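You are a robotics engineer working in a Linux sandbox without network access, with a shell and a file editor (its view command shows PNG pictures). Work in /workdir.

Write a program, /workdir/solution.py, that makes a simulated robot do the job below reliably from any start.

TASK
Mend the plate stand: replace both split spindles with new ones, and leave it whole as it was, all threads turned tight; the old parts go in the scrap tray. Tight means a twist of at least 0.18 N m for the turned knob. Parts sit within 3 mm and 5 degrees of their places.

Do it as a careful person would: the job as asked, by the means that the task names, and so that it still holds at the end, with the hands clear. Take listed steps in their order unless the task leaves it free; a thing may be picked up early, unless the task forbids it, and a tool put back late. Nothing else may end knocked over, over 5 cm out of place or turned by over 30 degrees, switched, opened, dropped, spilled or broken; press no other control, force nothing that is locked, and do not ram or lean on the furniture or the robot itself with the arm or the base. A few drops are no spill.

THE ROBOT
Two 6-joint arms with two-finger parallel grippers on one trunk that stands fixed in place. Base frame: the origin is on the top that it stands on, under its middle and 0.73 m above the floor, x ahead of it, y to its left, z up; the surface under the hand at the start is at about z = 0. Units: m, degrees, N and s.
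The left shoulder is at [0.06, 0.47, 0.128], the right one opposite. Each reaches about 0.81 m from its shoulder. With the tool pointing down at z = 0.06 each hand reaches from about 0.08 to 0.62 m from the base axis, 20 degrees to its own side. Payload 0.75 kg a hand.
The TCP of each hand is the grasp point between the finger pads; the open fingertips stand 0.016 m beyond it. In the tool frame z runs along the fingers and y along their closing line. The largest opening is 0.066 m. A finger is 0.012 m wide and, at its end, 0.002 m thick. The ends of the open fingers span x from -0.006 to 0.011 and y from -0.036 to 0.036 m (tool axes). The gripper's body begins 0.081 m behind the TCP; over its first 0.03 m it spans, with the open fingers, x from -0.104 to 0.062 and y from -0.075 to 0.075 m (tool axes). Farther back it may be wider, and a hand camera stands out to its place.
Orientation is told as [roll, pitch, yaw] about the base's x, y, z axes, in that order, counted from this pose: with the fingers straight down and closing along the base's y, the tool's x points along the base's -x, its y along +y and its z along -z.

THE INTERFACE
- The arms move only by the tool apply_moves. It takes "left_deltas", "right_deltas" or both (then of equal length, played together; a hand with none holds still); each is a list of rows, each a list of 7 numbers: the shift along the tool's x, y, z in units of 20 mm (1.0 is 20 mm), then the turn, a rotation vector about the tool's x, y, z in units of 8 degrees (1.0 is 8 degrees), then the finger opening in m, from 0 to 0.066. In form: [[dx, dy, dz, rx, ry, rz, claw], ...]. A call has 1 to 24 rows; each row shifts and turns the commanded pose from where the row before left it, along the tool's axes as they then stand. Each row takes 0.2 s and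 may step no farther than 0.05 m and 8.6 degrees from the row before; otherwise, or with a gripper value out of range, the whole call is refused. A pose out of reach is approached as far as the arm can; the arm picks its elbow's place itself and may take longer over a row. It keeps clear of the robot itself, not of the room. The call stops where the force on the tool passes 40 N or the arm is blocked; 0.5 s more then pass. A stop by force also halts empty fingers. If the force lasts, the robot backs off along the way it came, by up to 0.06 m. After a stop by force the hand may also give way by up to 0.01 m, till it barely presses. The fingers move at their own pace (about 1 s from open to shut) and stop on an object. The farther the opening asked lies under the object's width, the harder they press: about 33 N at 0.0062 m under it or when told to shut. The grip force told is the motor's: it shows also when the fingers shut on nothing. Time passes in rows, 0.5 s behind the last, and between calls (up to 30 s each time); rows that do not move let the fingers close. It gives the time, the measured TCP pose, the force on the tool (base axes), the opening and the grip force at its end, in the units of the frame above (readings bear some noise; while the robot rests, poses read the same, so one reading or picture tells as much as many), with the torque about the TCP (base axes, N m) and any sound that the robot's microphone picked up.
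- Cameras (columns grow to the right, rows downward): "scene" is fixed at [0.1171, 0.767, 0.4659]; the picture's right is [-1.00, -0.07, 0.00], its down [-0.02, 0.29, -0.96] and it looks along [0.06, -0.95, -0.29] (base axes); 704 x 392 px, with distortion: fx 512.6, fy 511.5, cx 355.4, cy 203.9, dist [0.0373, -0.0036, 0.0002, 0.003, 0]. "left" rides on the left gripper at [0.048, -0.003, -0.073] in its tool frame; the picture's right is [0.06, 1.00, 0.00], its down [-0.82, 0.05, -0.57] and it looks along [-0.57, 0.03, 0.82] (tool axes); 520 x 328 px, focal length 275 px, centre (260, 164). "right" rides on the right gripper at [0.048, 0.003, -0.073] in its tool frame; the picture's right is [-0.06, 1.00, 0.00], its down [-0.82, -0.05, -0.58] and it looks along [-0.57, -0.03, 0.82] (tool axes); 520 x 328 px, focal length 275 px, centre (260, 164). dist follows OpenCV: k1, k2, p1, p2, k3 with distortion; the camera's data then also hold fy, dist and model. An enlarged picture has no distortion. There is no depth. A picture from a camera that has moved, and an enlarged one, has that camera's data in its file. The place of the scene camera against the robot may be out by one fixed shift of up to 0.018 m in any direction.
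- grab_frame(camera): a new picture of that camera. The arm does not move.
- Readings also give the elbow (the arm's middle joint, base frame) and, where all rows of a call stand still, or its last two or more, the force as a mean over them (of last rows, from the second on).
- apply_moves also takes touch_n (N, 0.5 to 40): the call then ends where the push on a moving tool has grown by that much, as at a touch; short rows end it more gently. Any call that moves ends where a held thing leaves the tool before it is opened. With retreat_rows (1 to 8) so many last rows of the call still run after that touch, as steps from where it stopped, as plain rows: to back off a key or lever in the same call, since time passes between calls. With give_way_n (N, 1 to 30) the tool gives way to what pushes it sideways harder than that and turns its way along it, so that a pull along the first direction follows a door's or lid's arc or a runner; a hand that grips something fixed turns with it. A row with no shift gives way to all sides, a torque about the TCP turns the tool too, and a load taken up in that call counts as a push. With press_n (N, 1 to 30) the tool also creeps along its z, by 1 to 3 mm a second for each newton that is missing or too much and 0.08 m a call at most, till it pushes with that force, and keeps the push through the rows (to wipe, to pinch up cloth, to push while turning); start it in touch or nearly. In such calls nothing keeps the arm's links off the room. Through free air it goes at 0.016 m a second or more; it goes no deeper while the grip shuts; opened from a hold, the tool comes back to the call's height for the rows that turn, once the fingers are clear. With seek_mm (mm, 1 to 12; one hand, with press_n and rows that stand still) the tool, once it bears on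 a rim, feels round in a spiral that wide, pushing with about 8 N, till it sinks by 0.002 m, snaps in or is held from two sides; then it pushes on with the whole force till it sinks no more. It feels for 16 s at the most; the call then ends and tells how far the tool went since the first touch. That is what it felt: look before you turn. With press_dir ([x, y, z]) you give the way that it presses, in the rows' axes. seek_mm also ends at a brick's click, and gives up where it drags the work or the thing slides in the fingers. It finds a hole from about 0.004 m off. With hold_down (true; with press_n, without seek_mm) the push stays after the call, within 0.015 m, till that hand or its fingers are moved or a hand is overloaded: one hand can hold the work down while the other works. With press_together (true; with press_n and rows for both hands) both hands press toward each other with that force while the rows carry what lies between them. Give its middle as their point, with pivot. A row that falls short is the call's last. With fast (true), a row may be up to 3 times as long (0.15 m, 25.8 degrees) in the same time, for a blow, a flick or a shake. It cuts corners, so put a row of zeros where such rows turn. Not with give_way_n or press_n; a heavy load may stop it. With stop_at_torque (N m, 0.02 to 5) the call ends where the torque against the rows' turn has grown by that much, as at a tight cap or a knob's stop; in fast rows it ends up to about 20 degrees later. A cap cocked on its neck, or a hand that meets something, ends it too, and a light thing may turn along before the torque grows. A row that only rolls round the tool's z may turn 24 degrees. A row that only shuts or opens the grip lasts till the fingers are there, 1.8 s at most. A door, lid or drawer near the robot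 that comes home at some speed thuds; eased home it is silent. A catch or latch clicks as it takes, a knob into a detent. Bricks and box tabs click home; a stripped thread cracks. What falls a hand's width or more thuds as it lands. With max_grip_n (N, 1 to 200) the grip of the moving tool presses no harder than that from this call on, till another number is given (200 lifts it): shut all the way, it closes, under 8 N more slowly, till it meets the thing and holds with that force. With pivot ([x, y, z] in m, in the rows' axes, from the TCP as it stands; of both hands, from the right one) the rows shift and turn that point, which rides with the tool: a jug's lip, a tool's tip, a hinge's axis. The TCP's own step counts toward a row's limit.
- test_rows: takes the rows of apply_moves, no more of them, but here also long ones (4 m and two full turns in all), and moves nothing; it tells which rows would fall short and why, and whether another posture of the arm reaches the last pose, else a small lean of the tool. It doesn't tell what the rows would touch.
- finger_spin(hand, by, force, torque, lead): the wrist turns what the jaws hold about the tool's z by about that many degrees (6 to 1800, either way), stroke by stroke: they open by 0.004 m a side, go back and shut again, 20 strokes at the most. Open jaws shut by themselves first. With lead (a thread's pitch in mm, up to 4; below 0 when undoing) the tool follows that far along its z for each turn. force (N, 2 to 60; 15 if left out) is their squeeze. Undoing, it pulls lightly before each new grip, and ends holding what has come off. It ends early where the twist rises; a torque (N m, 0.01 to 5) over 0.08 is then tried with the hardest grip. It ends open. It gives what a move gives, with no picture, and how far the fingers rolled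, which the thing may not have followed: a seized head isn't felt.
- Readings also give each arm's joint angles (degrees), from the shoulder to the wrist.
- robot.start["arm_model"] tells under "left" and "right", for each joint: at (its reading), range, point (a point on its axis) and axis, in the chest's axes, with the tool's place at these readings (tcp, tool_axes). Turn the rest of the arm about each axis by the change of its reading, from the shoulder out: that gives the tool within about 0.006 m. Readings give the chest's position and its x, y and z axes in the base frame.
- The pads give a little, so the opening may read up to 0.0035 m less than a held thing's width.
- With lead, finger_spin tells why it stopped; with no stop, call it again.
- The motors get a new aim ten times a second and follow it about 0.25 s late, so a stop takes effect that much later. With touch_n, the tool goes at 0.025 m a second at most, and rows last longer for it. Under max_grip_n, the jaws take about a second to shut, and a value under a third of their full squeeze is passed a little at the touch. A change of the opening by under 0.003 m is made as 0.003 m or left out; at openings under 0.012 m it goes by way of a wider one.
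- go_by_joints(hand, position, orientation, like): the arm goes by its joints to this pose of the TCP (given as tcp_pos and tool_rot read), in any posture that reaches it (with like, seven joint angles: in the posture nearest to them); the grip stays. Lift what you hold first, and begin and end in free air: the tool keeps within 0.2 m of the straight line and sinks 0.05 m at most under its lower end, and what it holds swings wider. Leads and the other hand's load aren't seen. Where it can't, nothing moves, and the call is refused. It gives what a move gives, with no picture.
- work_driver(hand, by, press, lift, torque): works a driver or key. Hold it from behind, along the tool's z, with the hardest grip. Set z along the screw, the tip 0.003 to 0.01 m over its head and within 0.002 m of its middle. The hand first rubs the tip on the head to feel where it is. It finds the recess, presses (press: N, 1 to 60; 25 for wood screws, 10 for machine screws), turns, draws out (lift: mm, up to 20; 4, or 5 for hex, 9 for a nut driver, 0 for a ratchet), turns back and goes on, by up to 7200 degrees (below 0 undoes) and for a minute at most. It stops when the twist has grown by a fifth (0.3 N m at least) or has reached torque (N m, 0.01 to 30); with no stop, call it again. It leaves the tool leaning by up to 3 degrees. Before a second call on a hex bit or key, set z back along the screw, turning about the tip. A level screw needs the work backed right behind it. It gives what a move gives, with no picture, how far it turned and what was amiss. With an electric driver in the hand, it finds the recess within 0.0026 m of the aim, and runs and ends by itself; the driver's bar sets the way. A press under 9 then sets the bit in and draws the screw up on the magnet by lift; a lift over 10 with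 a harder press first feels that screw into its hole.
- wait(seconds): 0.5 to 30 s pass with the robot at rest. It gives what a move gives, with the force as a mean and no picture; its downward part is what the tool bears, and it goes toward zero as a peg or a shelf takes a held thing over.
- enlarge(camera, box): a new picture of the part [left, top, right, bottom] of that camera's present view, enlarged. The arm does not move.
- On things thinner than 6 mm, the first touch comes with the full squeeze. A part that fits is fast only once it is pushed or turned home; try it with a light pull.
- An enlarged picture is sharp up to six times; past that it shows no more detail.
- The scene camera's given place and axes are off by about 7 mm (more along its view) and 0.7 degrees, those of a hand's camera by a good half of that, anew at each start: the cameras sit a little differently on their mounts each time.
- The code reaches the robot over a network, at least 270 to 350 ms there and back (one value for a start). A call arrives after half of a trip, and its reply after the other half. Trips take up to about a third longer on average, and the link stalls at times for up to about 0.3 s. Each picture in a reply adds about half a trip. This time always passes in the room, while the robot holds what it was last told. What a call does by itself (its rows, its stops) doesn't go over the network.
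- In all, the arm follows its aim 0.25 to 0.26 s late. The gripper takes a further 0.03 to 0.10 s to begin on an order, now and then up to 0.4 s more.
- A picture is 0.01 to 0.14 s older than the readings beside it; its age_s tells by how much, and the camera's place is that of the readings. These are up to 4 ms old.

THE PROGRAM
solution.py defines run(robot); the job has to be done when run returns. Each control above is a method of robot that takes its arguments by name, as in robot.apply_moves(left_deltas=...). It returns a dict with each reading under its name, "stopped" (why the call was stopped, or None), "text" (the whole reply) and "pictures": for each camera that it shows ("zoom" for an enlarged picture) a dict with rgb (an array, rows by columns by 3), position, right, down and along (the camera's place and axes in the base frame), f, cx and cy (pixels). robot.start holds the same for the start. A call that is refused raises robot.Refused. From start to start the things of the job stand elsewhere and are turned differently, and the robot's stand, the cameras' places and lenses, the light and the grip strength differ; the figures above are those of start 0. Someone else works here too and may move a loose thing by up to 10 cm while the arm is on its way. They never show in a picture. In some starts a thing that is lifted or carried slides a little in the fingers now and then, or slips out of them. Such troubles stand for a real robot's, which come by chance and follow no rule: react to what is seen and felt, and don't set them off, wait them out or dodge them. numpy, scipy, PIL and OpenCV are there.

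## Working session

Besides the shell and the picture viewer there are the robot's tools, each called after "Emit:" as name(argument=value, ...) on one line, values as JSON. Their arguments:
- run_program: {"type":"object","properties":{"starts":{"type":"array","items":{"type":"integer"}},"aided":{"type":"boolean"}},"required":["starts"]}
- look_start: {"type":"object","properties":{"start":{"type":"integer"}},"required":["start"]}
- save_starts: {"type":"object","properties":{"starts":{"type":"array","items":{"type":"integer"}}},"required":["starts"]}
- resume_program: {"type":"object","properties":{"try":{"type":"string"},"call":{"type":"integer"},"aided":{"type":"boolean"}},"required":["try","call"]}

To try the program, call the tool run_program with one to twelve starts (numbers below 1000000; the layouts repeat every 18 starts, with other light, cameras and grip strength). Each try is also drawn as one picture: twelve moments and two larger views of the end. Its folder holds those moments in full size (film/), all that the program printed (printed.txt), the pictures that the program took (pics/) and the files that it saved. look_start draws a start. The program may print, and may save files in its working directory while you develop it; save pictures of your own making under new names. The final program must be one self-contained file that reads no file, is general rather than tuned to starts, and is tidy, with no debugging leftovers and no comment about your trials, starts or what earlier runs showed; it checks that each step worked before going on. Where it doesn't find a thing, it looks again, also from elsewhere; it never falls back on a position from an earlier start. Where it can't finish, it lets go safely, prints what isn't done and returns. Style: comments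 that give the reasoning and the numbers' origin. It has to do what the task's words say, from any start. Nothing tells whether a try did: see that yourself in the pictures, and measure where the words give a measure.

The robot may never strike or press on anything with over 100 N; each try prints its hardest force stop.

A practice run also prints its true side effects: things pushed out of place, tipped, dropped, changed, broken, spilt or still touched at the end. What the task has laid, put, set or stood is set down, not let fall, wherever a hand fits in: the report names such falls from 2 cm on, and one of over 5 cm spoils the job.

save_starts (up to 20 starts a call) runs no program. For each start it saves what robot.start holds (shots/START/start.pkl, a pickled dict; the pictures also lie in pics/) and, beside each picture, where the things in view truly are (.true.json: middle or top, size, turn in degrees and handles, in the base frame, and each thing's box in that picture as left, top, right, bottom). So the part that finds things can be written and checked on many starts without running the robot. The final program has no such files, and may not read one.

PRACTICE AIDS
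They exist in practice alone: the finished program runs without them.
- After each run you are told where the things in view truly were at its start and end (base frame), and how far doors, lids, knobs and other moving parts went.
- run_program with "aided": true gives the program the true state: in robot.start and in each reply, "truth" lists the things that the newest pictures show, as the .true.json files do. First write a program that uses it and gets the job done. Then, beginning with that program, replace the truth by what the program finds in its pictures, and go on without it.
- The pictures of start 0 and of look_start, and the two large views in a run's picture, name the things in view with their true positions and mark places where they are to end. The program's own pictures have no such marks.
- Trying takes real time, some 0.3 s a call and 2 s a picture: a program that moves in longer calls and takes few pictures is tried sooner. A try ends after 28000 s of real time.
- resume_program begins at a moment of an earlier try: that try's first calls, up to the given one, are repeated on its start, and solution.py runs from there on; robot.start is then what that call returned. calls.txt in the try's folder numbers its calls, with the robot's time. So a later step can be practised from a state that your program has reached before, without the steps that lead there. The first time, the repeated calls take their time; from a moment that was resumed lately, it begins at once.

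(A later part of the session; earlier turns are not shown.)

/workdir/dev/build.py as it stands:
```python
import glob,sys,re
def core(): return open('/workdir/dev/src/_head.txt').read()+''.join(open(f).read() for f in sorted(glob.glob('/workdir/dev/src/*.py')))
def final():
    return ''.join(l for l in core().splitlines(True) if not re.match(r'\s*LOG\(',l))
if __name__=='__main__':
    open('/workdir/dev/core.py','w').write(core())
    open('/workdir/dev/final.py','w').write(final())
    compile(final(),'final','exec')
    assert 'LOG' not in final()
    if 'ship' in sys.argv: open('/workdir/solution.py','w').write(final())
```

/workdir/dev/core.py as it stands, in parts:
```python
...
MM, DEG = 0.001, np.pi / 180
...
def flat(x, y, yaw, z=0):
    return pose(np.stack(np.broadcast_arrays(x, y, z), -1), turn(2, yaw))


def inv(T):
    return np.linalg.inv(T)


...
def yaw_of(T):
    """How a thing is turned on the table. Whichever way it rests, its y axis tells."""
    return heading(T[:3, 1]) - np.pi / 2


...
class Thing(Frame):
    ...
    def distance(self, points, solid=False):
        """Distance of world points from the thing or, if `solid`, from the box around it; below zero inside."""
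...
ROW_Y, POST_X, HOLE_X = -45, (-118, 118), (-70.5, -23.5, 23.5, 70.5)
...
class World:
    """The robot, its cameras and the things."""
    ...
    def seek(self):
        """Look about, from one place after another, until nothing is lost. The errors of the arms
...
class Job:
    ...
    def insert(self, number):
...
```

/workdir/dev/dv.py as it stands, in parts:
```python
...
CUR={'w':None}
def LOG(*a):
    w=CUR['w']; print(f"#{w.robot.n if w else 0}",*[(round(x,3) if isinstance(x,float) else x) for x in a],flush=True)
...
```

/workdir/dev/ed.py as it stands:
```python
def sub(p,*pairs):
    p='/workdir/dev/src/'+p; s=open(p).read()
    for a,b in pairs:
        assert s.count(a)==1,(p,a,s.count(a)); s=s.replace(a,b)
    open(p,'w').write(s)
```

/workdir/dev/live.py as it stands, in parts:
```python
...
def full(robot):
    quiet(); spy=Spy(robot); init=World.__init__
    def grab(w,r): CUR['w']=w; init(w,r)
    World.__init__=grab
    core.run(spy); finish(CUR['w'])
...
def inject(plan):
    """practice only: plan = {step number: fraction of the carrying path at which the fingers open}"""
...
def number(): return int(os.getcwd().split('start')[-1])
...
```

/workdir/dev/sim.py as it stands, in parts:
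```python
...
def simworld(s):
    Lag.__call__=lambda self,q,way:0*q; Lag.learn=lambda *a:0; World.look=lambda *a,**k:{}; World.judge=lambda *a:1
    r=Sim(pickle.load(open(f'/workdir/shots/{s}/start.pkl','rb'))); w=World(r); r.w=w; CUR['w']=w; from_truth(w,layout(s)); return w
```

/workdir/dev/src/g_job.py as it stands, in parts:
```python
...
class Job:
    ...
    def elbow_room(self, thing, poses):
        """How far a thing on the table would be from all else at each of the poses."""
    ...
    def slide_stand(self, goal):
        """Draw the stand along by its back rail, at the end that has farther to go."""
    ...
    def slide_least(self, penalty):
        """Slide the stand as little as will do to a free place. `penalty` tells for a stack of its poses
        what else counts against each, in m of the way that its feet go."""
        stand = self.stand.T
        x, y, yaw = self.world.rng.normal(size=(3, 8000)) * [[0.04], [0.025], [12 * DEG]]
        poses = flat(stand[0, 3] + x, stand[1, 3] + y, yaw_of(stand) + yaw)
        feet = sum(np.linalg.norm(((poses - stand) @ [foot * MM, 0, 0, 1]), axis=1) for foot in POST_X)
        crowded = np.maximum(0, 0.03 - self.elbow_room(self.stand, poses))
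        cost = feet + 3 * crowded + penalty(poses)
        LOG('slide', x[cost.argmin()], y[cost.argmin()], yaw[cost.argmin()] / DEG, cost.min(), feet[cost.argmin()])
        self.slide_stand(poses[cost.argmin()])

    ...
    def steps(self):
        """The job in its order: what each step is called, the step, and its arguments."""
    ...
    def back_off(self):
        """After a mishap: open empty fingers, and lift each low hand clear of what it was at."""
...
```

```bash
cd /workdir/dev; export OPENBLAS_NUM_THREADS=1; PYTHONPATH=. python3 - <<'E'
from ed import sub
sub('g_job.py',('''        crowded = np.maximum(0, 0.03 - self.elbow_room(self.stand, poses))
        cost = feet + 3 * crowded + penalty(poses)
''','''        room = self.elbow_room(self.stand, poses)
        cost = feet + 3 * np.maximum(0, 0.03 - room) + 20 * np.maximum(0, 0.008 - room) + penalty(poses)
'''))
E
python3 build.py
cat >> live.py <<'E'
def crowd(steps):
    """practice only: before these steps, put the part down near the stand and slide the stand right up to it"""
    pers=Job.persist; fp=Job.free_places
    def part(j,k): return j.world.rail if k==9 else j.world.knobs[k-10]
    def free_places(j,thing,arm=None,rest=None):
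        P,l=fp(j,thing,arm,rest)
        if arm and CUR.get('k',0)<9 and any(part(j,k) is thing for k in steps): l=l-.4*j.stand.distance(P[:,:3,3],solid=True)
        return P,l
    def persist(j,step,*a):
        k=[(s[1],s[2:]) for s in j.steps()].index((step,a))
        if k in steps:
            t=part(j,k); w=j.world
            try:
                w.seek(); s=j.stand.T; x,y,yaw=w.rng.normal(size=(3,8000))*[[.035],[.03],[12*DEG]]; P=flat(s[0,3]+x,s[1,3]+y,yaw_of(s)+yaw)
                sp=(inv(P)@[*t.middle,1])[:,:2]; d=np.linalg.norm(np.maximum(np.maximum(j.stand.lo[:2]-sp,sp-j.stand.hi[:2]),0),axis=1)
                feet=sum(np.linalg.norm(((P-s)@[f*MM,0,0,1]),axis=1) for f in POST_X)
                c=.15*feet+d+20*np.maximum(0,.01-j.elbow_room(j.stand,P)); i=c.argmin(); LOG('CROWD',t.name,d[i],x[i],y[i],yaw[i]/DEG); j.slide_stand(P[i])
            except Trouble as e: LOG('CROWD failed',e); j.back_off()
        pers(j,step,*a)
    Job.persist=persist; Job.free_places=free_places
E
cat > t96.py <<'E'
from sim import *
import live,sys
World.examine=None; Job.persist=live._persist; Job.back_off=live._back
builtins.LOG=lambda *a:print('   ',*[round(x,3) if isinstance(x,float) else x for x in a]) if a[0] in('TROUBLE','slide','slid','CROWD','CROWD failed') else None
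core.print=lambda *a:None
s,k=map(int,sys.argv[1].split(':')); live.LOG=builtins.LOG; live.inject({}); live.crowd([k]); print('layout',s,k)
w=simworld(s); j=Job(w); w.floor=0; w.anchored={a.camera for a in w.arms}; j.home=w.stand.T; World.calibrate=lambda *a:None
for t in w.loose: t.lost=None
j.tray_cover=lambda:1; w.overviews=9; j.holes=[0,2]
for _,f,*a in j.steps():
    if f.__name__ in('begin','find_split') or f.__name__=='insert' and not w.block.placed: continue
    try: j.persist(f,*a)
    except Trouble as e: print('\n   GAVE UP',f.__name__,e); break
E
(for a in 0:9 2:9 4:9 6:10; do python3 t96.py $a; done > /tmp/a.txt 2>&1 &) ; for a in 7:9 10:9 11:11 13:10; do python3 t96.py $a; done > /tmp/b.txt 2>&1; sleep 15; cat /tmp/a.txt /tmp/b.txt
```

```text
layout 0 9
    CROWD top rail 0.039 -0.047 0.056 -34.411
    slide 0.03 -0.012 16.425 0.098 0.069
    TROUBLE replace_rail no hand can take the top rail where it has to go
    slid 0.071 17.986
    slid 0.0 0.0
layout 2 9
    CROWD top rail 0.026 -0.003 0.05 2.208
    slid 0.05 2.208
    slid 0.0 0.0
layout 4 9
    CROWD top rail 0.026 -0.031 -0.005 12.594
    slide 0.043 0.009 -11.813 0.09 0.088
    TROUBLE replace_rail no hand can take the top rail where it has to go
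    slid 0.013 0.781
layout 7 9
    CROWD top rail 0.027 -0.033 -0.013 -13.12
    slide 0.024 0.001 11.174 0.05 0.05
    TROUBLE replace_rail no hand can take the top rail where it has to go
    slid 0.016 1.945
layout 10 9
    CROWD top rail 0.136 -0.0 -0.009 -3.82
    slid 0.011 3.82
layout 11 11
    CROWD knob 0.021 -0.007 0.031 -18.458
    slide 0.022 -0.021 17.865 0.097 0.074
    TROUBLE screw_on no hand can take the knob where it has to go
    slid 0.019 0.594
layout 13 10
    CROWD knob 0.068 0.052 0.037 21.169
    slid 0.081 21.169
    slid 0.0 0.0
```

```bash
cd /workdir/dev; cat /tmp/a.txt | tail -n 5; cat > harness_061.py <<'E'
import os; os.environ['OPENBLAS_NUM_THREADS']='1'
import sys; sys.path.insert(0,'/workdir/dev')
import live
PLANS={937:{3:0.9}}
CROWD={936:[9],940:[9],943:[9],947:[11],942:[10],938:[9]}
def run(robot):
    n=live.number(); live.inject(PLANS.get(n,{})); live.crowd(CROWD.get(n,[])); live.full(robot)
E
cp harness_061.py ../solution.py; cp core.py core_061.py; du -sh /workdir; df -h /workdir | tail -n 1
```

```text
layout 4 9
    CROWD top rail 0.026 -0.031 -0.005 12.594
    slide 0.043 0.009 -11.813 0.09 0.088
    TROUBLE replace_rail no hand can take the top rail where it has to go
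    slid 0.013 0.781
25G	/workdir
/dev/vda        252G   27G   55G  33% /
```

Emit:
run_program(starts=[919,936,937,938,940,942,943,947], aided=true)

```text
start 919: the program ran to its end; ended at 1412 s after 738 calls; force stops 0; side effects: none; picture: runs/061_start919/film.png
truly, at the start (base frame, m): plate stand middle [0.205, -0.039, 0.094], turned -61.0 degrees; top rail middle [0.165, -0.06, 0.166], turned -61.0 degrees; spindle middle [0.231, 0.182, 0.082], turned -87.0 degrees; spindle middle [0.283, 0.185, 0.082], turned 13.0 degrees; turned knob middle [0.108, 0.043, 0.193], turned -61.0 degrees; turned knob middle [0.223, -0.164, 0.193], turned -61.0 degrees; scrap tray top [0.16, -0.255, 0.004], turned -90.0 degrees; spindle block middle [0.257, 0.184, 0.011], turned -87.0 degrees; plate stand leaflet middle [0.501, -0.002, 0.133], turned -98.0 degrees; scrap tray middle [0.16, -0.255, 0.015], turned -90.0 degrees
truly, at the end (base frame, m): plate stand middle [0.209, -0.033, 0.094], turned -64.0 degrees; top rail middle [0.167, -0.052, 0.166], turned -64.0 degrees; spindle middle [0.179, -0.073, 0.096], turned 61.0 degrees; spindle middle [0.158, -0.031, 0.096], turned -64.0 degrees; spindle middle [0.138, 0.011, 0.096], turned 7.0 degrees; spindle middle [0.199, -0.116, 0.096], turned -64.0 degrees; turned knob middle [0.117, 0.054, 0.193], turned -57.0 degrees; turned knob middle [0.22, -0.158, 0.193], turned 77.0 degrees; split spindle middle [0.16, -0.244, 0.011], turned 78.0 degrees; split spindle middle [0.163, -0.277, 0.011], turned -81.0 degrees; scrap tray top [0.16, -0.255, 0.004], turned -90.0 degrees; scrap tray middle [0.16, -0.255, 0.015], turned -90.0 degrees; spindle block middle [0.256, 0.184, 0.011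], turned -87.0 degrees
738 calls 1411 s; cpu 132 ['#412 the top rail is not where it was']

start 936: the program ran to its end; ended at 1423 s after 699 calls; force stops 0; side effects: none; picture: runs/061_start936/film.png
truly, at the start (base frame, m): plate stand middle [0.367, -0.047, 0.094], turned -90.0 degrees; top rail middle [0.322, -0.047, 0.166], turned -90.0 degrees; spindle middle [0.107, 0.15, 0.082], turned -118.0 degrees; spindle middle [0.322, -0.024, 0.096], turned -90.0 degrees; spindle middle [0.153, 0.126, 0.082], turned -18.0 degrees; spindle middle [0.322, -0.118, 0.096], turned -90.0 degrees; turned knob middle [0.322, 0.071, 0.193], turned -90.0 degrees; turned knob middle [0.322, -0.165, 0.193], turned -90.0 degrees; split spindle middle [0.322, 0.023, 0.096], turned -90.0 degrees; split spindle middle [0.322, -0.071, 0.096], turned -90.0 degrees; scrap tray top [0.26, -0.255, 0.004], turned -90.0 degrees; spindle block middle [0.13, 0.138, 0.011], turned -118.0 degrees; scrap tray middle [0.26, -0.255, 0.015], turned -90.0 degrees; plate stand leaflet middle [0.577, 0.017, 0.133], turned -93.0 degrees
truly, at the end (base frame, m): plate stand middle [0.355, -0.038, 0.094], turned -80.0 degrees; top rail middle [0.311, -0.046, 0.166], turned -80.0 degrees; spindle middle [0.298, 0.023, 0.096], turned -73.0 degrees; spindle middle [0.306, -0.023, 0.096], turned -80.0 degrees; spindle middle [0.315, -0.069, 0.096], turned -123.0 degrees; spindle middle [0.323, -0.116, 0.096], turned -80.0 degrees; turned knob middle [0.29, 0.07, 0.193], turned 144.0 degrees; turned knob middle [0.331, -0.163, 0.193], turned 57.0 degrees; split spindle middle [0.257, -0.233, 0.011], turned 80.0 degrees; split spindle middle [0.262, -0.263, 0.011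], turned 76.0 degrees; scrap tray top [0.26, -0.255, 0.004], turned -90.0 degrees; scrap tray middle [0.26, -0.255, 0.015], turned -90.0 degrees
699 calls 1422 s; cpu 135

start 937: the program ran to its end; ended at 2017 s after 1356 calls; force stops 0; side effects: none; picture: runs/061_start937/film.png
truly, at the start (base frame, m): plate stand middle [0.205, -0.039, 0.094], turned -61.0 degrees; top rail middle [0.165, -0.06, 0.166], turned -61.0 degrees; spindle middle [0.231, 0.182, 0.082], turned -87.0 degrees; spindle middle [0.154, -0.04, 0.096], turned -61.0 degrees; spindle middle [0.283, 0.185, 0.082], turned 13.0 degrees; spindle middle [0.2, -0.122, 0.096], turned -61.0 degrees; turned knob middle [0.108, 0.043, 0.193], turned -61.0 degrees; turned knob middle [0.223, -0.164, 0.193], turned -61.0 degrees; split spindle middle [0.131, 0.001, 0.096], turned -61.0 degrees; split spindle middle [0.177, -0.081, 0.096], turned -61.0 degrees; scrap tray top [0.16, -0.255, 0.004], turned -90.0 degrees; spindle block middle [0.257, 0.184, 0.011], turned -87.0 degrees; plate stand leaflet middle [0.501, -0.002, 0.133], turned -98.0 degrees; scrap tray middle [0.16, -0.255, 0.015], turned -90.0 degrees
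truly, at the end (base frame, m): 
FAILED 9 replace_rail Trouble('the top rail does not go all the way down')
1356 calls 2016 s; cpu 242 ['#240 the top rail slipped out of the right hand', '#544 the top rail does not go all the way down', '#671 the top rail does not go all the way down', '#819 the top rail does not go all the way down', '#941 the top rail does not go all the way down', '#1068 the top rail does not go all the way down', '#1213 the top rail does not go all the way down', '#1340 the top rail does not go all the way down']

start 938: the program ran to its end; ended at 1424 s after 755 calls; force stops 0; side effects: none; picture: runs/061_start938/film.png
truly, at the start (base frame, m): plate stand middle [0.256, -0.042, 0.094], turned -100.0 degrees; top rail middle [0.212, -0.034, 0.166], turned -100.0 degrees; spindle middle [0.001, 0.142, 0.082], turned -81.0 degrees; spindle middle [0.216, -0.011, 0.096], turned -100.0 degrees; spindle middle [0.052, 0.149, 0.082], turned 19.0 degrees; spindle middle [0.2, -0.104, 0.096], turned -100.0 degrees; turned knob middle [0.232, 0.082, 0.193], turned -100.0 degrees; turned knob middle [0.192, -0.15, 0.193], turned -100.0 degrees; split spindle middle [0.224, 0.035, 0.096], turned -100.0 degrees; split spindle middle [0.208, -0.057, 0.096], turned -100.0 degrees; scrap tray top [0.16, -0.255, 0.004], turned -90.0 degrees; plate stand leaflet middle [0.485, -0.08, 0.133], turned -88.0 degrees; scrap tray middle [0.16, -0.255, 0.015], turned -90.0 degrees; spindle block middle [0.027, 0.145, 0.011], turned -81.0 degrees
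truly, at the end (base frame, m): plate stand middle [0.264, -0.054, 0.094], turned -103.0 degrees; top rail middle [0.221, -0.043, 0.166], turned -103.0 degrees; spindle middle [0.236, 0.025, 0.096], turned -105.0 degrees; spindle middle [0.226, -0.021, 0.096], turned -103.0 degrees; spindle middle [0.215, -0.067, 0.096], turned 91.0 degrees; spindle middle [0.205, -0.113, 0.096], turned -103.0 degrees; turned knob middle [0.247, 0.071, 0.193], turned -163.0 degrees; turned knob middle [0.194, -0.159, 0.193], turned 43.0 degrees; split spindle middle [0.156, -0.223, 0.01], turned 91.0 degrees; split spindle middle [0.156, -0.241, 0.011], turned 94.0 degrees; scrap tray top [0.16, -0.255, 0.004], turned -90.0 degrees; scrap tray middle [0.16, -0.255, 0.015], turned -90.0 degrees
755 calls 1424 s; cpu 141 ['#394 the top rail is not where it was']

start 940: the program ran to its end; ended at 1609 s after 781 calls; force stops 0; side effects: none; picture: runs/061_start940/film.png
truly, at the start (base frame, m): plate stand middle [0.358, -0.033, 0.094], turned -80.0 degrees; top rail middle [0.313, -0.041, 0.166], turned -80.0 degrees; spindle middle [0.142, 0.185, 0.082], turned -112.0 degrees; spindle middle [0.309, -0.018, 0.096], turned -80.0 degrees; spindle middle [0.191, 0.165, 0.082], turned -12.0 degrees; spindle middle [0.326, -0.11, 0.096], turned -80.0 degrees; turned knob middle [0.293, 0.076, 0.193], turned -80.0 degrees; turned knob middle [0.334, -0.157, 0.193], turned -80.0 degrees; split spindle middle [0.301, 0.029, 0.096], turned -80.0 degrees; split spindle middle [0.317, -0.064, 0.096], turned -80.0 degrees; scrap tray top [0.26, -0.255, 0.004], turned -90.0 degrees; spindle block middle [0.167, 0.175, 0.011], turned -112.0 degrees; scrap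 tray middle [0.26, -0.255, 0.015], turned -90.0 degrees; plate stand leaflet middle [0.599, 0.035, 0.133], turned -82.0 degrees
truly, at the end (base frame, m): plate stand middle [0.354, -0.037, 0.094], turned -78.0 degrees; top rail middle [0.31, -0.045, 0.166], turned -78.0 degrees; spindle middle [0.314, -0.069, 0.096], turned -62.0 degrees; spindle middle [0.305, -0.023, 0.096], turned -78.0 degrees; spindle middle [0.295, 0.023, 0.096], turned -151.0 degrees; spindle middle [0.324, -0.115, 0.096], turned -78.0 degrees; turned knob middle [0.286, 0.07, 0.193], turned 136.0 degrees; turned knob middle [0.334, -0.161, 0.193], turned 58.0 degrees; split spindle middle [0.261, -0.238, 0.011], turned -101.0 degrees; split spindle middle [0.249, -0.291, 0.011], turned 90.0 degrees; scrap tray top [0.255, -0.261, 0.004], turned -92.0 degrees; scrap tray middle [0.255, -0.261, 0.015], turned -92.0 degrees; spindle block middle [0.166, 0.176, 0.011], turned -112.0 degrees
781 calls 1609 s; cpu 168

start 942: the program ran to its end; ended at 1652 s after 864 calls; force stops 0; side effects: none; picture: runs/061_start942/film.png
truly, at the start (base frame, m): plate stand middle [0.293, -0.034, 0.094], turned -78.0 degrees; top rail middle [0.249, -0.043, 0.166], turned -78.0 degrees; spindle middle [0.166, 0.201, 0.082], turned -111.0 degrees; spindle middle [0.244, -0.02, 0.096], turned -78.0 degrees; spindle middle [0.215, 0.183, 0.082], turned -11.0 degrees; spindle middle [0.263, -0.112, 0.096], turned -78.0 degrees; turned knob middle [0.225, 0.073, 0.193], turned -78.0 degrees; turned knob middle [0.273, -0.158, 0.193], turned -78.0 degrees; split spindle middle [0.235, 0.026, 0.096], turned -78.0 degrees; split spindle middle [0.254, -0.066, 0.096],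 turned -78.0 degrees; scrap tray top [0.26, -0.255, 0.004], turned -90.0 degrees; spindle block middle [0.191, 0.192, 0.011], turned -111.0 degrees; scrap tray middle [0.26, -0.255, 0.015], turned -90.0 degrees; plate stand leaflet middle [0.592, 0.015, 0.133], turned -91.0 degrees
truly, at the end (base frame, m): plate stand middle [0.308, -0.026, 0.094], turned -77.0 degrees; top rail middle [0.264, -0.037, 0.166], turned -77.0 degrees; spindle middle [0.248, 0.033, 0.096], turned -60.0 degrees; spindle middle [0.259, -0.013, 0.096], turned -77.0 degrees; spindle middle [0.27, -0.059, 0.096], turned 126.0 degrees; spindle middle [0.28, -0.105, 0.096], turned -77.0 degrees; turned knob middle [0.238, 0.079, 0.193], turned -112.0 degrees; turned knob middle [0.291, -0.151, 0.193], turned -110.0 degrees; split spindle middle [0.257, -0.254, 0.011], turned -98.0 degrees; split spindle middle [0.256, -0.273, 0.011], turned 87.0 degrees; scrap tray top [0.26, -0.255, 0.004], turned -90.0 degrees; scrap tray middle [0.26, -0.255, 0.015], turned -90.0 degrees; spindle block middle [0.19, 0.191, 0.011], turned -111.0 degrees
864 calls 1652 s; cpu 180 ['#458 the top rail slipped out of the right hand']

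start 943: the program ran to its end; ended at 1433 s after 690 calls; force stops 0; side effects: none; picture: runs/061_start943/film.png
truly, at the start (base frame, m): plate stand middle [0.311, -0.025, 0.094], turned -89.0 degrees; top rail middle [0.266, -0.026, 0.166], turned -89.0 degrees; spindle middle [0.11, 0.06, 0.082], turned -79.0 degrees; spindle middle [0.265, -0.002, 0.096], turned -89.0 degrees; spindle middle [0.161, 0.07, 0.082], turned 21.0 degrees; spindle middle [0.267, -0.096, 0.096], turned -89.0 degrees; turned knob middle [0.264, 0.092, 0.193], turned -89.0 degrees; turned knob middle [0.267, -0.144, 0.193], turned -89.0 degrees; split spindle middle [0.265, 0.045, 0.096], turned -89.0 degrees; split spindle middle [0.266, -0.049, 0.096], turned -89.0 degrees; scrap tray top [0.26, -0.255, 0.004], turned -90.0 degrees; plate stand leaflet middle [0.515, 0.064, 0.133], turned -86.0 degrees; spindle block middle [0.136, 0.065, 0.011], turned -79.0 degrees; scrap tray middle [0.26, -0.255, 0.015], turned -90.0 degrees
truly, at the end (base frame, m): plate stand middle [0.307, -0.022, 0.094], turned -90.0 degrees; top rail middle [0.262, -0.023, 0.166], turned -90.0 degrees; spindle middle [0.262, -0.047, 0.096], turned 23.0 degrees; spindle middle [0.262, 0.001, 0.096], turned -90.0 degrees; spindle middle [0.261, 0.048, 0.096], turned 109.0 degrees; spindle middle [0.262, -0.093, 0.096], turned -90.0 degrees; turned knob middle [0.261, 0.095, 0.193], turned -105.0 degrees; turned knob middle [0.263, -0.141, 0.193], turned 42.0 degrees; split spindle middle [0.263, -0.236, 0.011], turned -100.0 degrees; split spindle middle [0.256, -0.268, 0.011], turned 91.0 degrees; scrap tray middle [0.26, -0.255, 0.015], turned -90.0 degrees
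690 calls 1433 s; cpu 117

start 947: the program ran to its end; ended at 1597 s after 794 calls; force stops 0; side effects: none; picture: runs/061_start947/film.png
truly, at the start (base frame, m): plate stand middle [0.337, -0.037, 0.094], turned -118.0 degrees; top rail middle [0.297, -0.017, 0.166], turned -118.0 degrees; spindle middle [0.254, 0.205, 0.082], turned -82.0 degrees; spindle middle [0.308, 0.004, 0.096], turned -118.0 degrees; spindle middle [0.306, 0.213, 0.082], turned 18.0 degrees; spindle middle [0.264, -0.079, 0.096], turned -118.0 degrees; turned knob middle [0.351, 0.088, 0.193], turned -118.0 degrees; turned knob middle [0.242, -0.121, 0.193], turned -118.0 degrees; split spindle middle [0.329, 0.046, 0.096], turned -118.0 degrees; split spindle middle [0.286, -0.037, 0.096], turned -118.0 degrees; scrap tray top [0.26, -0.255, 0.004], turned -90.0 degrees; spindle block middle [0.28, 0.209, 0.011], turned -82.0 degrees; scrap tray middle [0.26, -0.255, 0.015], turned -90.0 degrees; plate stand leaflet middle [0.605, -0.136, 0.133], turned -89.0 degrees
truly, at the end (base frame, m): plate stand middle [0.336, -0.033, 0.094], turned -108.0 degrees; top rail middle [0.294, -0.019, 0.166], turned -108.0 degrees; spindle middle [0.287, -0.042, 0.096], turned -92.0 degrees; spindle middle [0.301, 0.003, 0.096], turned -108.0 degrees; spindle middle [0.315, 0.049, 0.096], turned -153.0 degrees; spindle middle [0.272, -0.086, 0.096], turned -108.0 degrees; turned knob middle [0.329, 0.093, 0.193], turned 8.0 degrees; turned knob middle [0.258, -0.132, 0.193], turned 101.0 degrees; split spindle middle [0.258, -0.255, 0.01], turned -100.0 degrees; split spindle middle [0.261, -0.287, 0.011], turned -89.0 degrees; scrap tray top [0.26, -0.255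, 0.004], turned -90.0 degrees; scrap tray middle [0.26, -0.255, 0.015], turned -90.0 degrees; spindle block middle [0.281, 0.21, 0.011], turned -82.0 degrees
794 calls 1596 s; cpu 170 ['#668 no hand can take the knob where it has to go']
```

```bash
cd /workdir/dev; python3 build.py ship; for n in 919 936 937 938 940 942 943 947; do echo "== $n"; grep -E "CROWD|slide |slid |TROUBLE|INJECT|UNLEARN" ../runs/061_start$n/log.txt | cut -c1-130; done; python3 - <<'E'
import json
for n in (937,942):
    last=None
    for l in open(f'/workdir/runs/061_start{n}/truth.jsonl'):
        k,T=json.loads(l); r=[t[1:] for t in T if t[0]=='top rail']
        if r and r!=last and (200<k<460 if n==937 else 430<k<480): print(n,k,r); last=r
E
```

```text
== 919
#39 slide 0.036 0.016 -18.04 0.08 0.08
#59 slide 0.005 0.0 -3.717 0.017 0.015
#76 slide 0.007 -0.002 -3.205 0.017 0.017
#412 TROUBLE replace_rail the top rail is not where it was
#718 STEP slide the stand back, if it was moved
#718 slid 0.067 20.548
#737 slid 0.012 3.478
== 936
#368 CROWD top rail 0.057 -0.006 -0.001 12.023
#697 STEP slide the stand back, if it was moved
#697 slid 0.025 9.933
== 937
#37 slide 0.034 0.01 -20.178 0.083 0.083
#55 slide 0.005 0.004 -2.886 0.015 0.015
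#238 INJECT drop top rail [ 367.44 -320.02  108.55]
#240 TROUBLE put_aside the top rail slipped out of the right hand
#544 TROUBLE replace_rail the top rail does not go all the way down
#671 TROUBLE replace_rail the top rail does not go all the way down
#819 TROUBLE replace_rail the top rail does not go all the way down
#941 TROUBLE replace_rail the top rail does not go all the way down
#1068 TROUBLE replace_rail the top rail does not go all the way down
#1213 TROUBLE replace_rail the top rail does not go all the way down
#1340 TROUBLE replace_rail the top rail does not go all the way down
Stopped: the top rail does not go all the way down. Not done: put the top rail back; screw the first knob on tight; screw the seco
== 938
#369 CROWD top rail 0.124 0.002 -0.02 -6.174
#394 TROUBLE replace_rail the top rail is not where it was
#753 STEP slide the stand back, if it was moved
#753 slid 0.018 3.221
== 940
#357 CROWD top rail 0.115 0.047 -0.064 12.638
#428 slide -0.009 -0.019 19.454 0.097 0.084
#762 STEP slide the stand back, if it was moved
#762 slid 0.113 26.833
#780 slid 0.009 2.488
== 942
#458 TROUBLE replace_rail the top rail slipped out of the right hand
#534 CROWD knob 0.028 0.04 0.05 3.597
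#845 STEP slide the stand back, if it was moved
#845 slid 0.064 5.418
#863 slid 0.019 1.205
== 943
#344 CROWD top rail 0.026 -0.037 0.019 -10.328
#669 STEP slide the stand back, if it was moved
#669 slid 0.044 10.06
#689 slid 0.008 0.596
== 947
#633 CROWD knob 0.024 -0.01 0.003 -7.739
#651 slide 0.021 -0.0 13.043 0.059 0.058
#668 TROUBLE screw_on no hand can take the knob where it has to go
#792 STEP slide the stand back, if it was moved
#792 slid 0.018 9.332
937 201 [[[0.188, -0.034, 0.166], -81.0, 0]]
937 237 [[[0.189, -0.034, 0.212], -81.0, 0]]
937 238 [[[0.374, -0.315, 0.109], -6.0, 7]]
937 239 [[[0.377, -0.331, 0.01], 19.0, 180]]
937 419 [[[0.377, -0.33, 0.055], 19.0, 180]]
937 420 [[[0.188, -0.036, 0.22], -80.0, 179]]
937 421 [[[0.189, -0.035, 0.221], -81.0, 180]]
937 423 [[[0.19, -0.032, 0.208], -81.0, 180]]
937 424 [[[0.19, -0.032, 0.207], -81.0, 180]]
937 425 [[[0.189, -0.032, 0.207], -81.0, 180]]
937 427 [[[0.189, -0.032, 0.206], -81.0, 180]]
937 428 [[[0.189, -0.032, 0.207], -81.0, 180]]
937 430 [[[0.19, -0.032, 0.207], -81.0, 180]]
937 431 [[[0.189, -0.032, 0.201], -81.0, 180]]
937 432 [[[0.189, -0.033, 0.201], -81.0, 180]]
937 433 [[[0.188, -0.035, 0.201], -81.0, 180]]
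937 434 [[[0.189, -0.033, 0.201], -81.0, 180]]
937 435 [[[0.188, -0.034, 0.201], -81.0, 180]]
937 436 [[[0.188, -0.034, 0.202], -81.0, 180]]
937 438 [[[0.188, -0.033, 0.198], -81.0, 180]]
937 439 [[[0.188, -0.033, 0.195], -81.0, 180]]
937 443 [[[0.188, -0.033, 0.187], -81.0, 180]]
937 447 [[[0.188, -0.033, 0.182], -81.0, 178]]
937 448 [[[0.188, -0.033, 0.183], -81.0, 178]]
937 451 [[[0.188, -0.033, 0.186], -81.0, 179]]
937 452 [[[0.187, -0.035, 0.183], -81.0, 179]]
937 453 [[[0.188, -0.033, 0.185], -80.0, 179]]
937 454 [[[0.188, -0.035, 0.183], -81.0, 179]]
937 455 [[[0.188, -0.034, 0.186], -81.0, 179]]
937 456 [[[0.188, -0.033, 0.185], -81.0, 179]]
937 457 [[[0.188, -0.033, 0.182], -81.0, 178]]
937 458 [[[0.188, -0.033, 0.183], -81.0, 178]]
942 431 [[[0.374, -0.374, 0.01], -140.0, 0]]
942 456 [[[0.373, -0.374, 0.01], -140.0, 0]]
942 457 [[[0.373, -0.373, 0.055], -140.0, 0]]
942 458 [[[0.375, -0.331, 0.01], -136.0, 0]]
```

View /workdir/runs/061_start937/film.png

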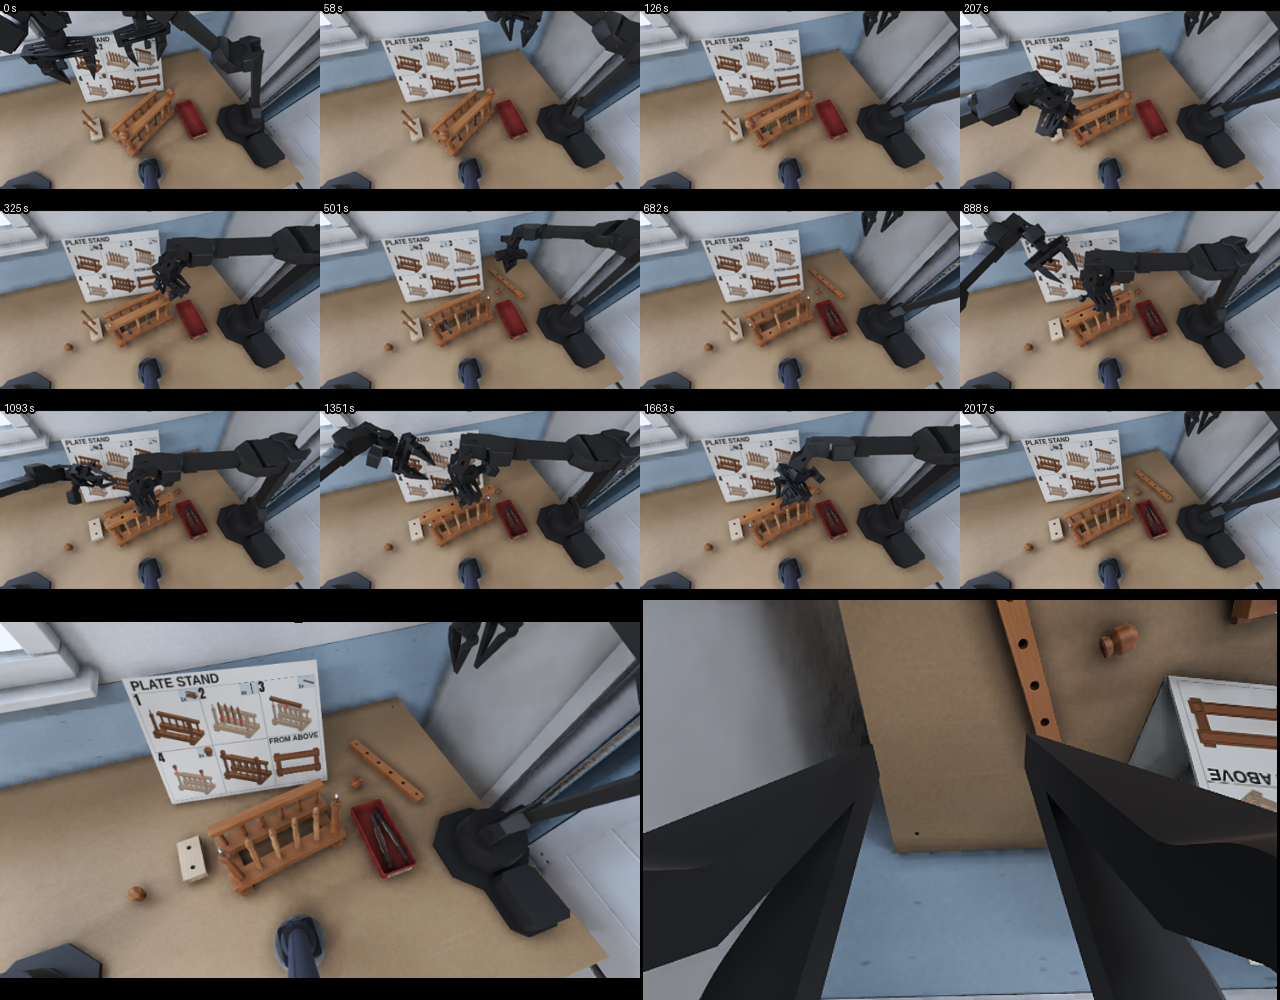

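```bash
cd /workdir; awk 'length>120{print FNR": "length}' solution.py; grep -n -E "LOG|live|import " solution.py; diff dev/shipped_059.py solution.py; cp solution.py dev/shipped_062.py; cd dev; OPENBLAS_NUM_THREADS=1 python3 t90.py 058_start902 1 | tail -n 1; pgrep -af "python3 t"
```

```text
8:import contextlib
9:import functools
10:import itertools
12:import cv2
13:import numpy as np
14:from scipy.spatial.transform import Rotation
1618a1619
>             self.slide_clear(thing)
1798a1800,1810
>     def slide_least(self, penalty):
>         """Slide the stand as little as will do to a free place. `penalty` tells for a stack of its poses
>         what else counts against each, in m of the way that its feet go."""
>         stand = self.stand.T
>         x, y, yaw = self.world.rng.normal(size=(3, 8000)) * [[0.04], [0.025], [12 * DEG]]
>         poses = flat(stand[0, 3] + x, stand[1, 3] + y, yaw_of(stand) + yaw)
>         feet = sum(np.linalg.norm(((poses - stand) @ [foot * MM, 0, 0, 1]), axis=1) for foot in POST_X)
>         room = self.elbow_room(self.stand, poses)
>         cost = feet + 3 * np.maximum(0, 0.03 - room) + 20 * np.maximum(0, 0.008 - room) + penalty(poses)
>         self.slide_stand(poses[cost.argmin()])
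> 
1800,1801c1812,1816
<         """A knob close to the trunk, or far out, can't be turned from straight above. Then slide the stand,
<         as little as will do. The work makes it wander by some millimetres; each failure asks for more play."""
---
>         """A knob close to the trunk, or far out, can't be turned from straight above; then the stand is slid.
>         The work makes it wander by some millimetres; each failure asks for more play."""
>         def shortfall(poses, play):
>             return np.maximum(0, -np.min([self.knob_slack(poses, end, play).max(0) for end in (0, 1)], 0))
> 
1804,1805c1819
<             stand = self.stand.T
<             if all(self.knob_slack(stand, end, play).max() > 0 for end in (0, 1)):
---
>             if not shortfall(self.stand.T, play):
1807,1813c1821
<             x, y, yaw = self.world.rng.normal(size=(3, 8000)) * [[0.04], [0.025], [12 * DEG]]
<             poses = flat(stand[0, 3] + x, stand[1, 3] + y, yaw_of(stand) + yaw)
<             slack = np.min([self.knob_slack(poses, end, play + 8 * MM).max(0) for end in (0, 1)], 0)
<             feet = sum(np.linalg.norm(((poses - stand) @ [foot * MM, 0, 0, 1]), axis=1) for foot in POST_X)
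<             crowded = np.maximum(0, 0.03 - self.elbow_room(self.stand, poses))
<             cost = feet + 3 * crowded + 2 * np.maximum(0, -slack)
<             self.slide_stand(poses[cost.argmin()])
---
>             self.slide_least(lambda poses: 2 * shortfall(poses, play + 8 * MM))
1814a1823,1833
> 
>     def slide_clear(self, thing):
>         """The gripper's body stands out 75 mm to each side, so the stand may keep it from a part that has
>         come to lie beside it. Then slide the stand off, and farther after each failure."""
>         def shortfall(poses):
>             spots = (inv(poses) @ [*thing.middle, 1])[..., :2]
>             outside = np.maximum(self.stand.lo[:2] - spots, spots - self.stand.hi[:2])
>             return np.maximum(0, 0.075 + 0.01 * self.failures - np.linalg.norm(np.maximum(outside, 0), axis=-1))
> 
>         if thing.parent is not self.stand and shortfall(self.stand.T):
>             self.slide_least(lambda poses: 6 * shortfall(poses))
seed 0 rss 165 traced peak 62 cpu 5.4 [('plate stand', False, True), ('scrap tray', False, True), ('spindle block', False, True), ('leaflet', False, True)]
```

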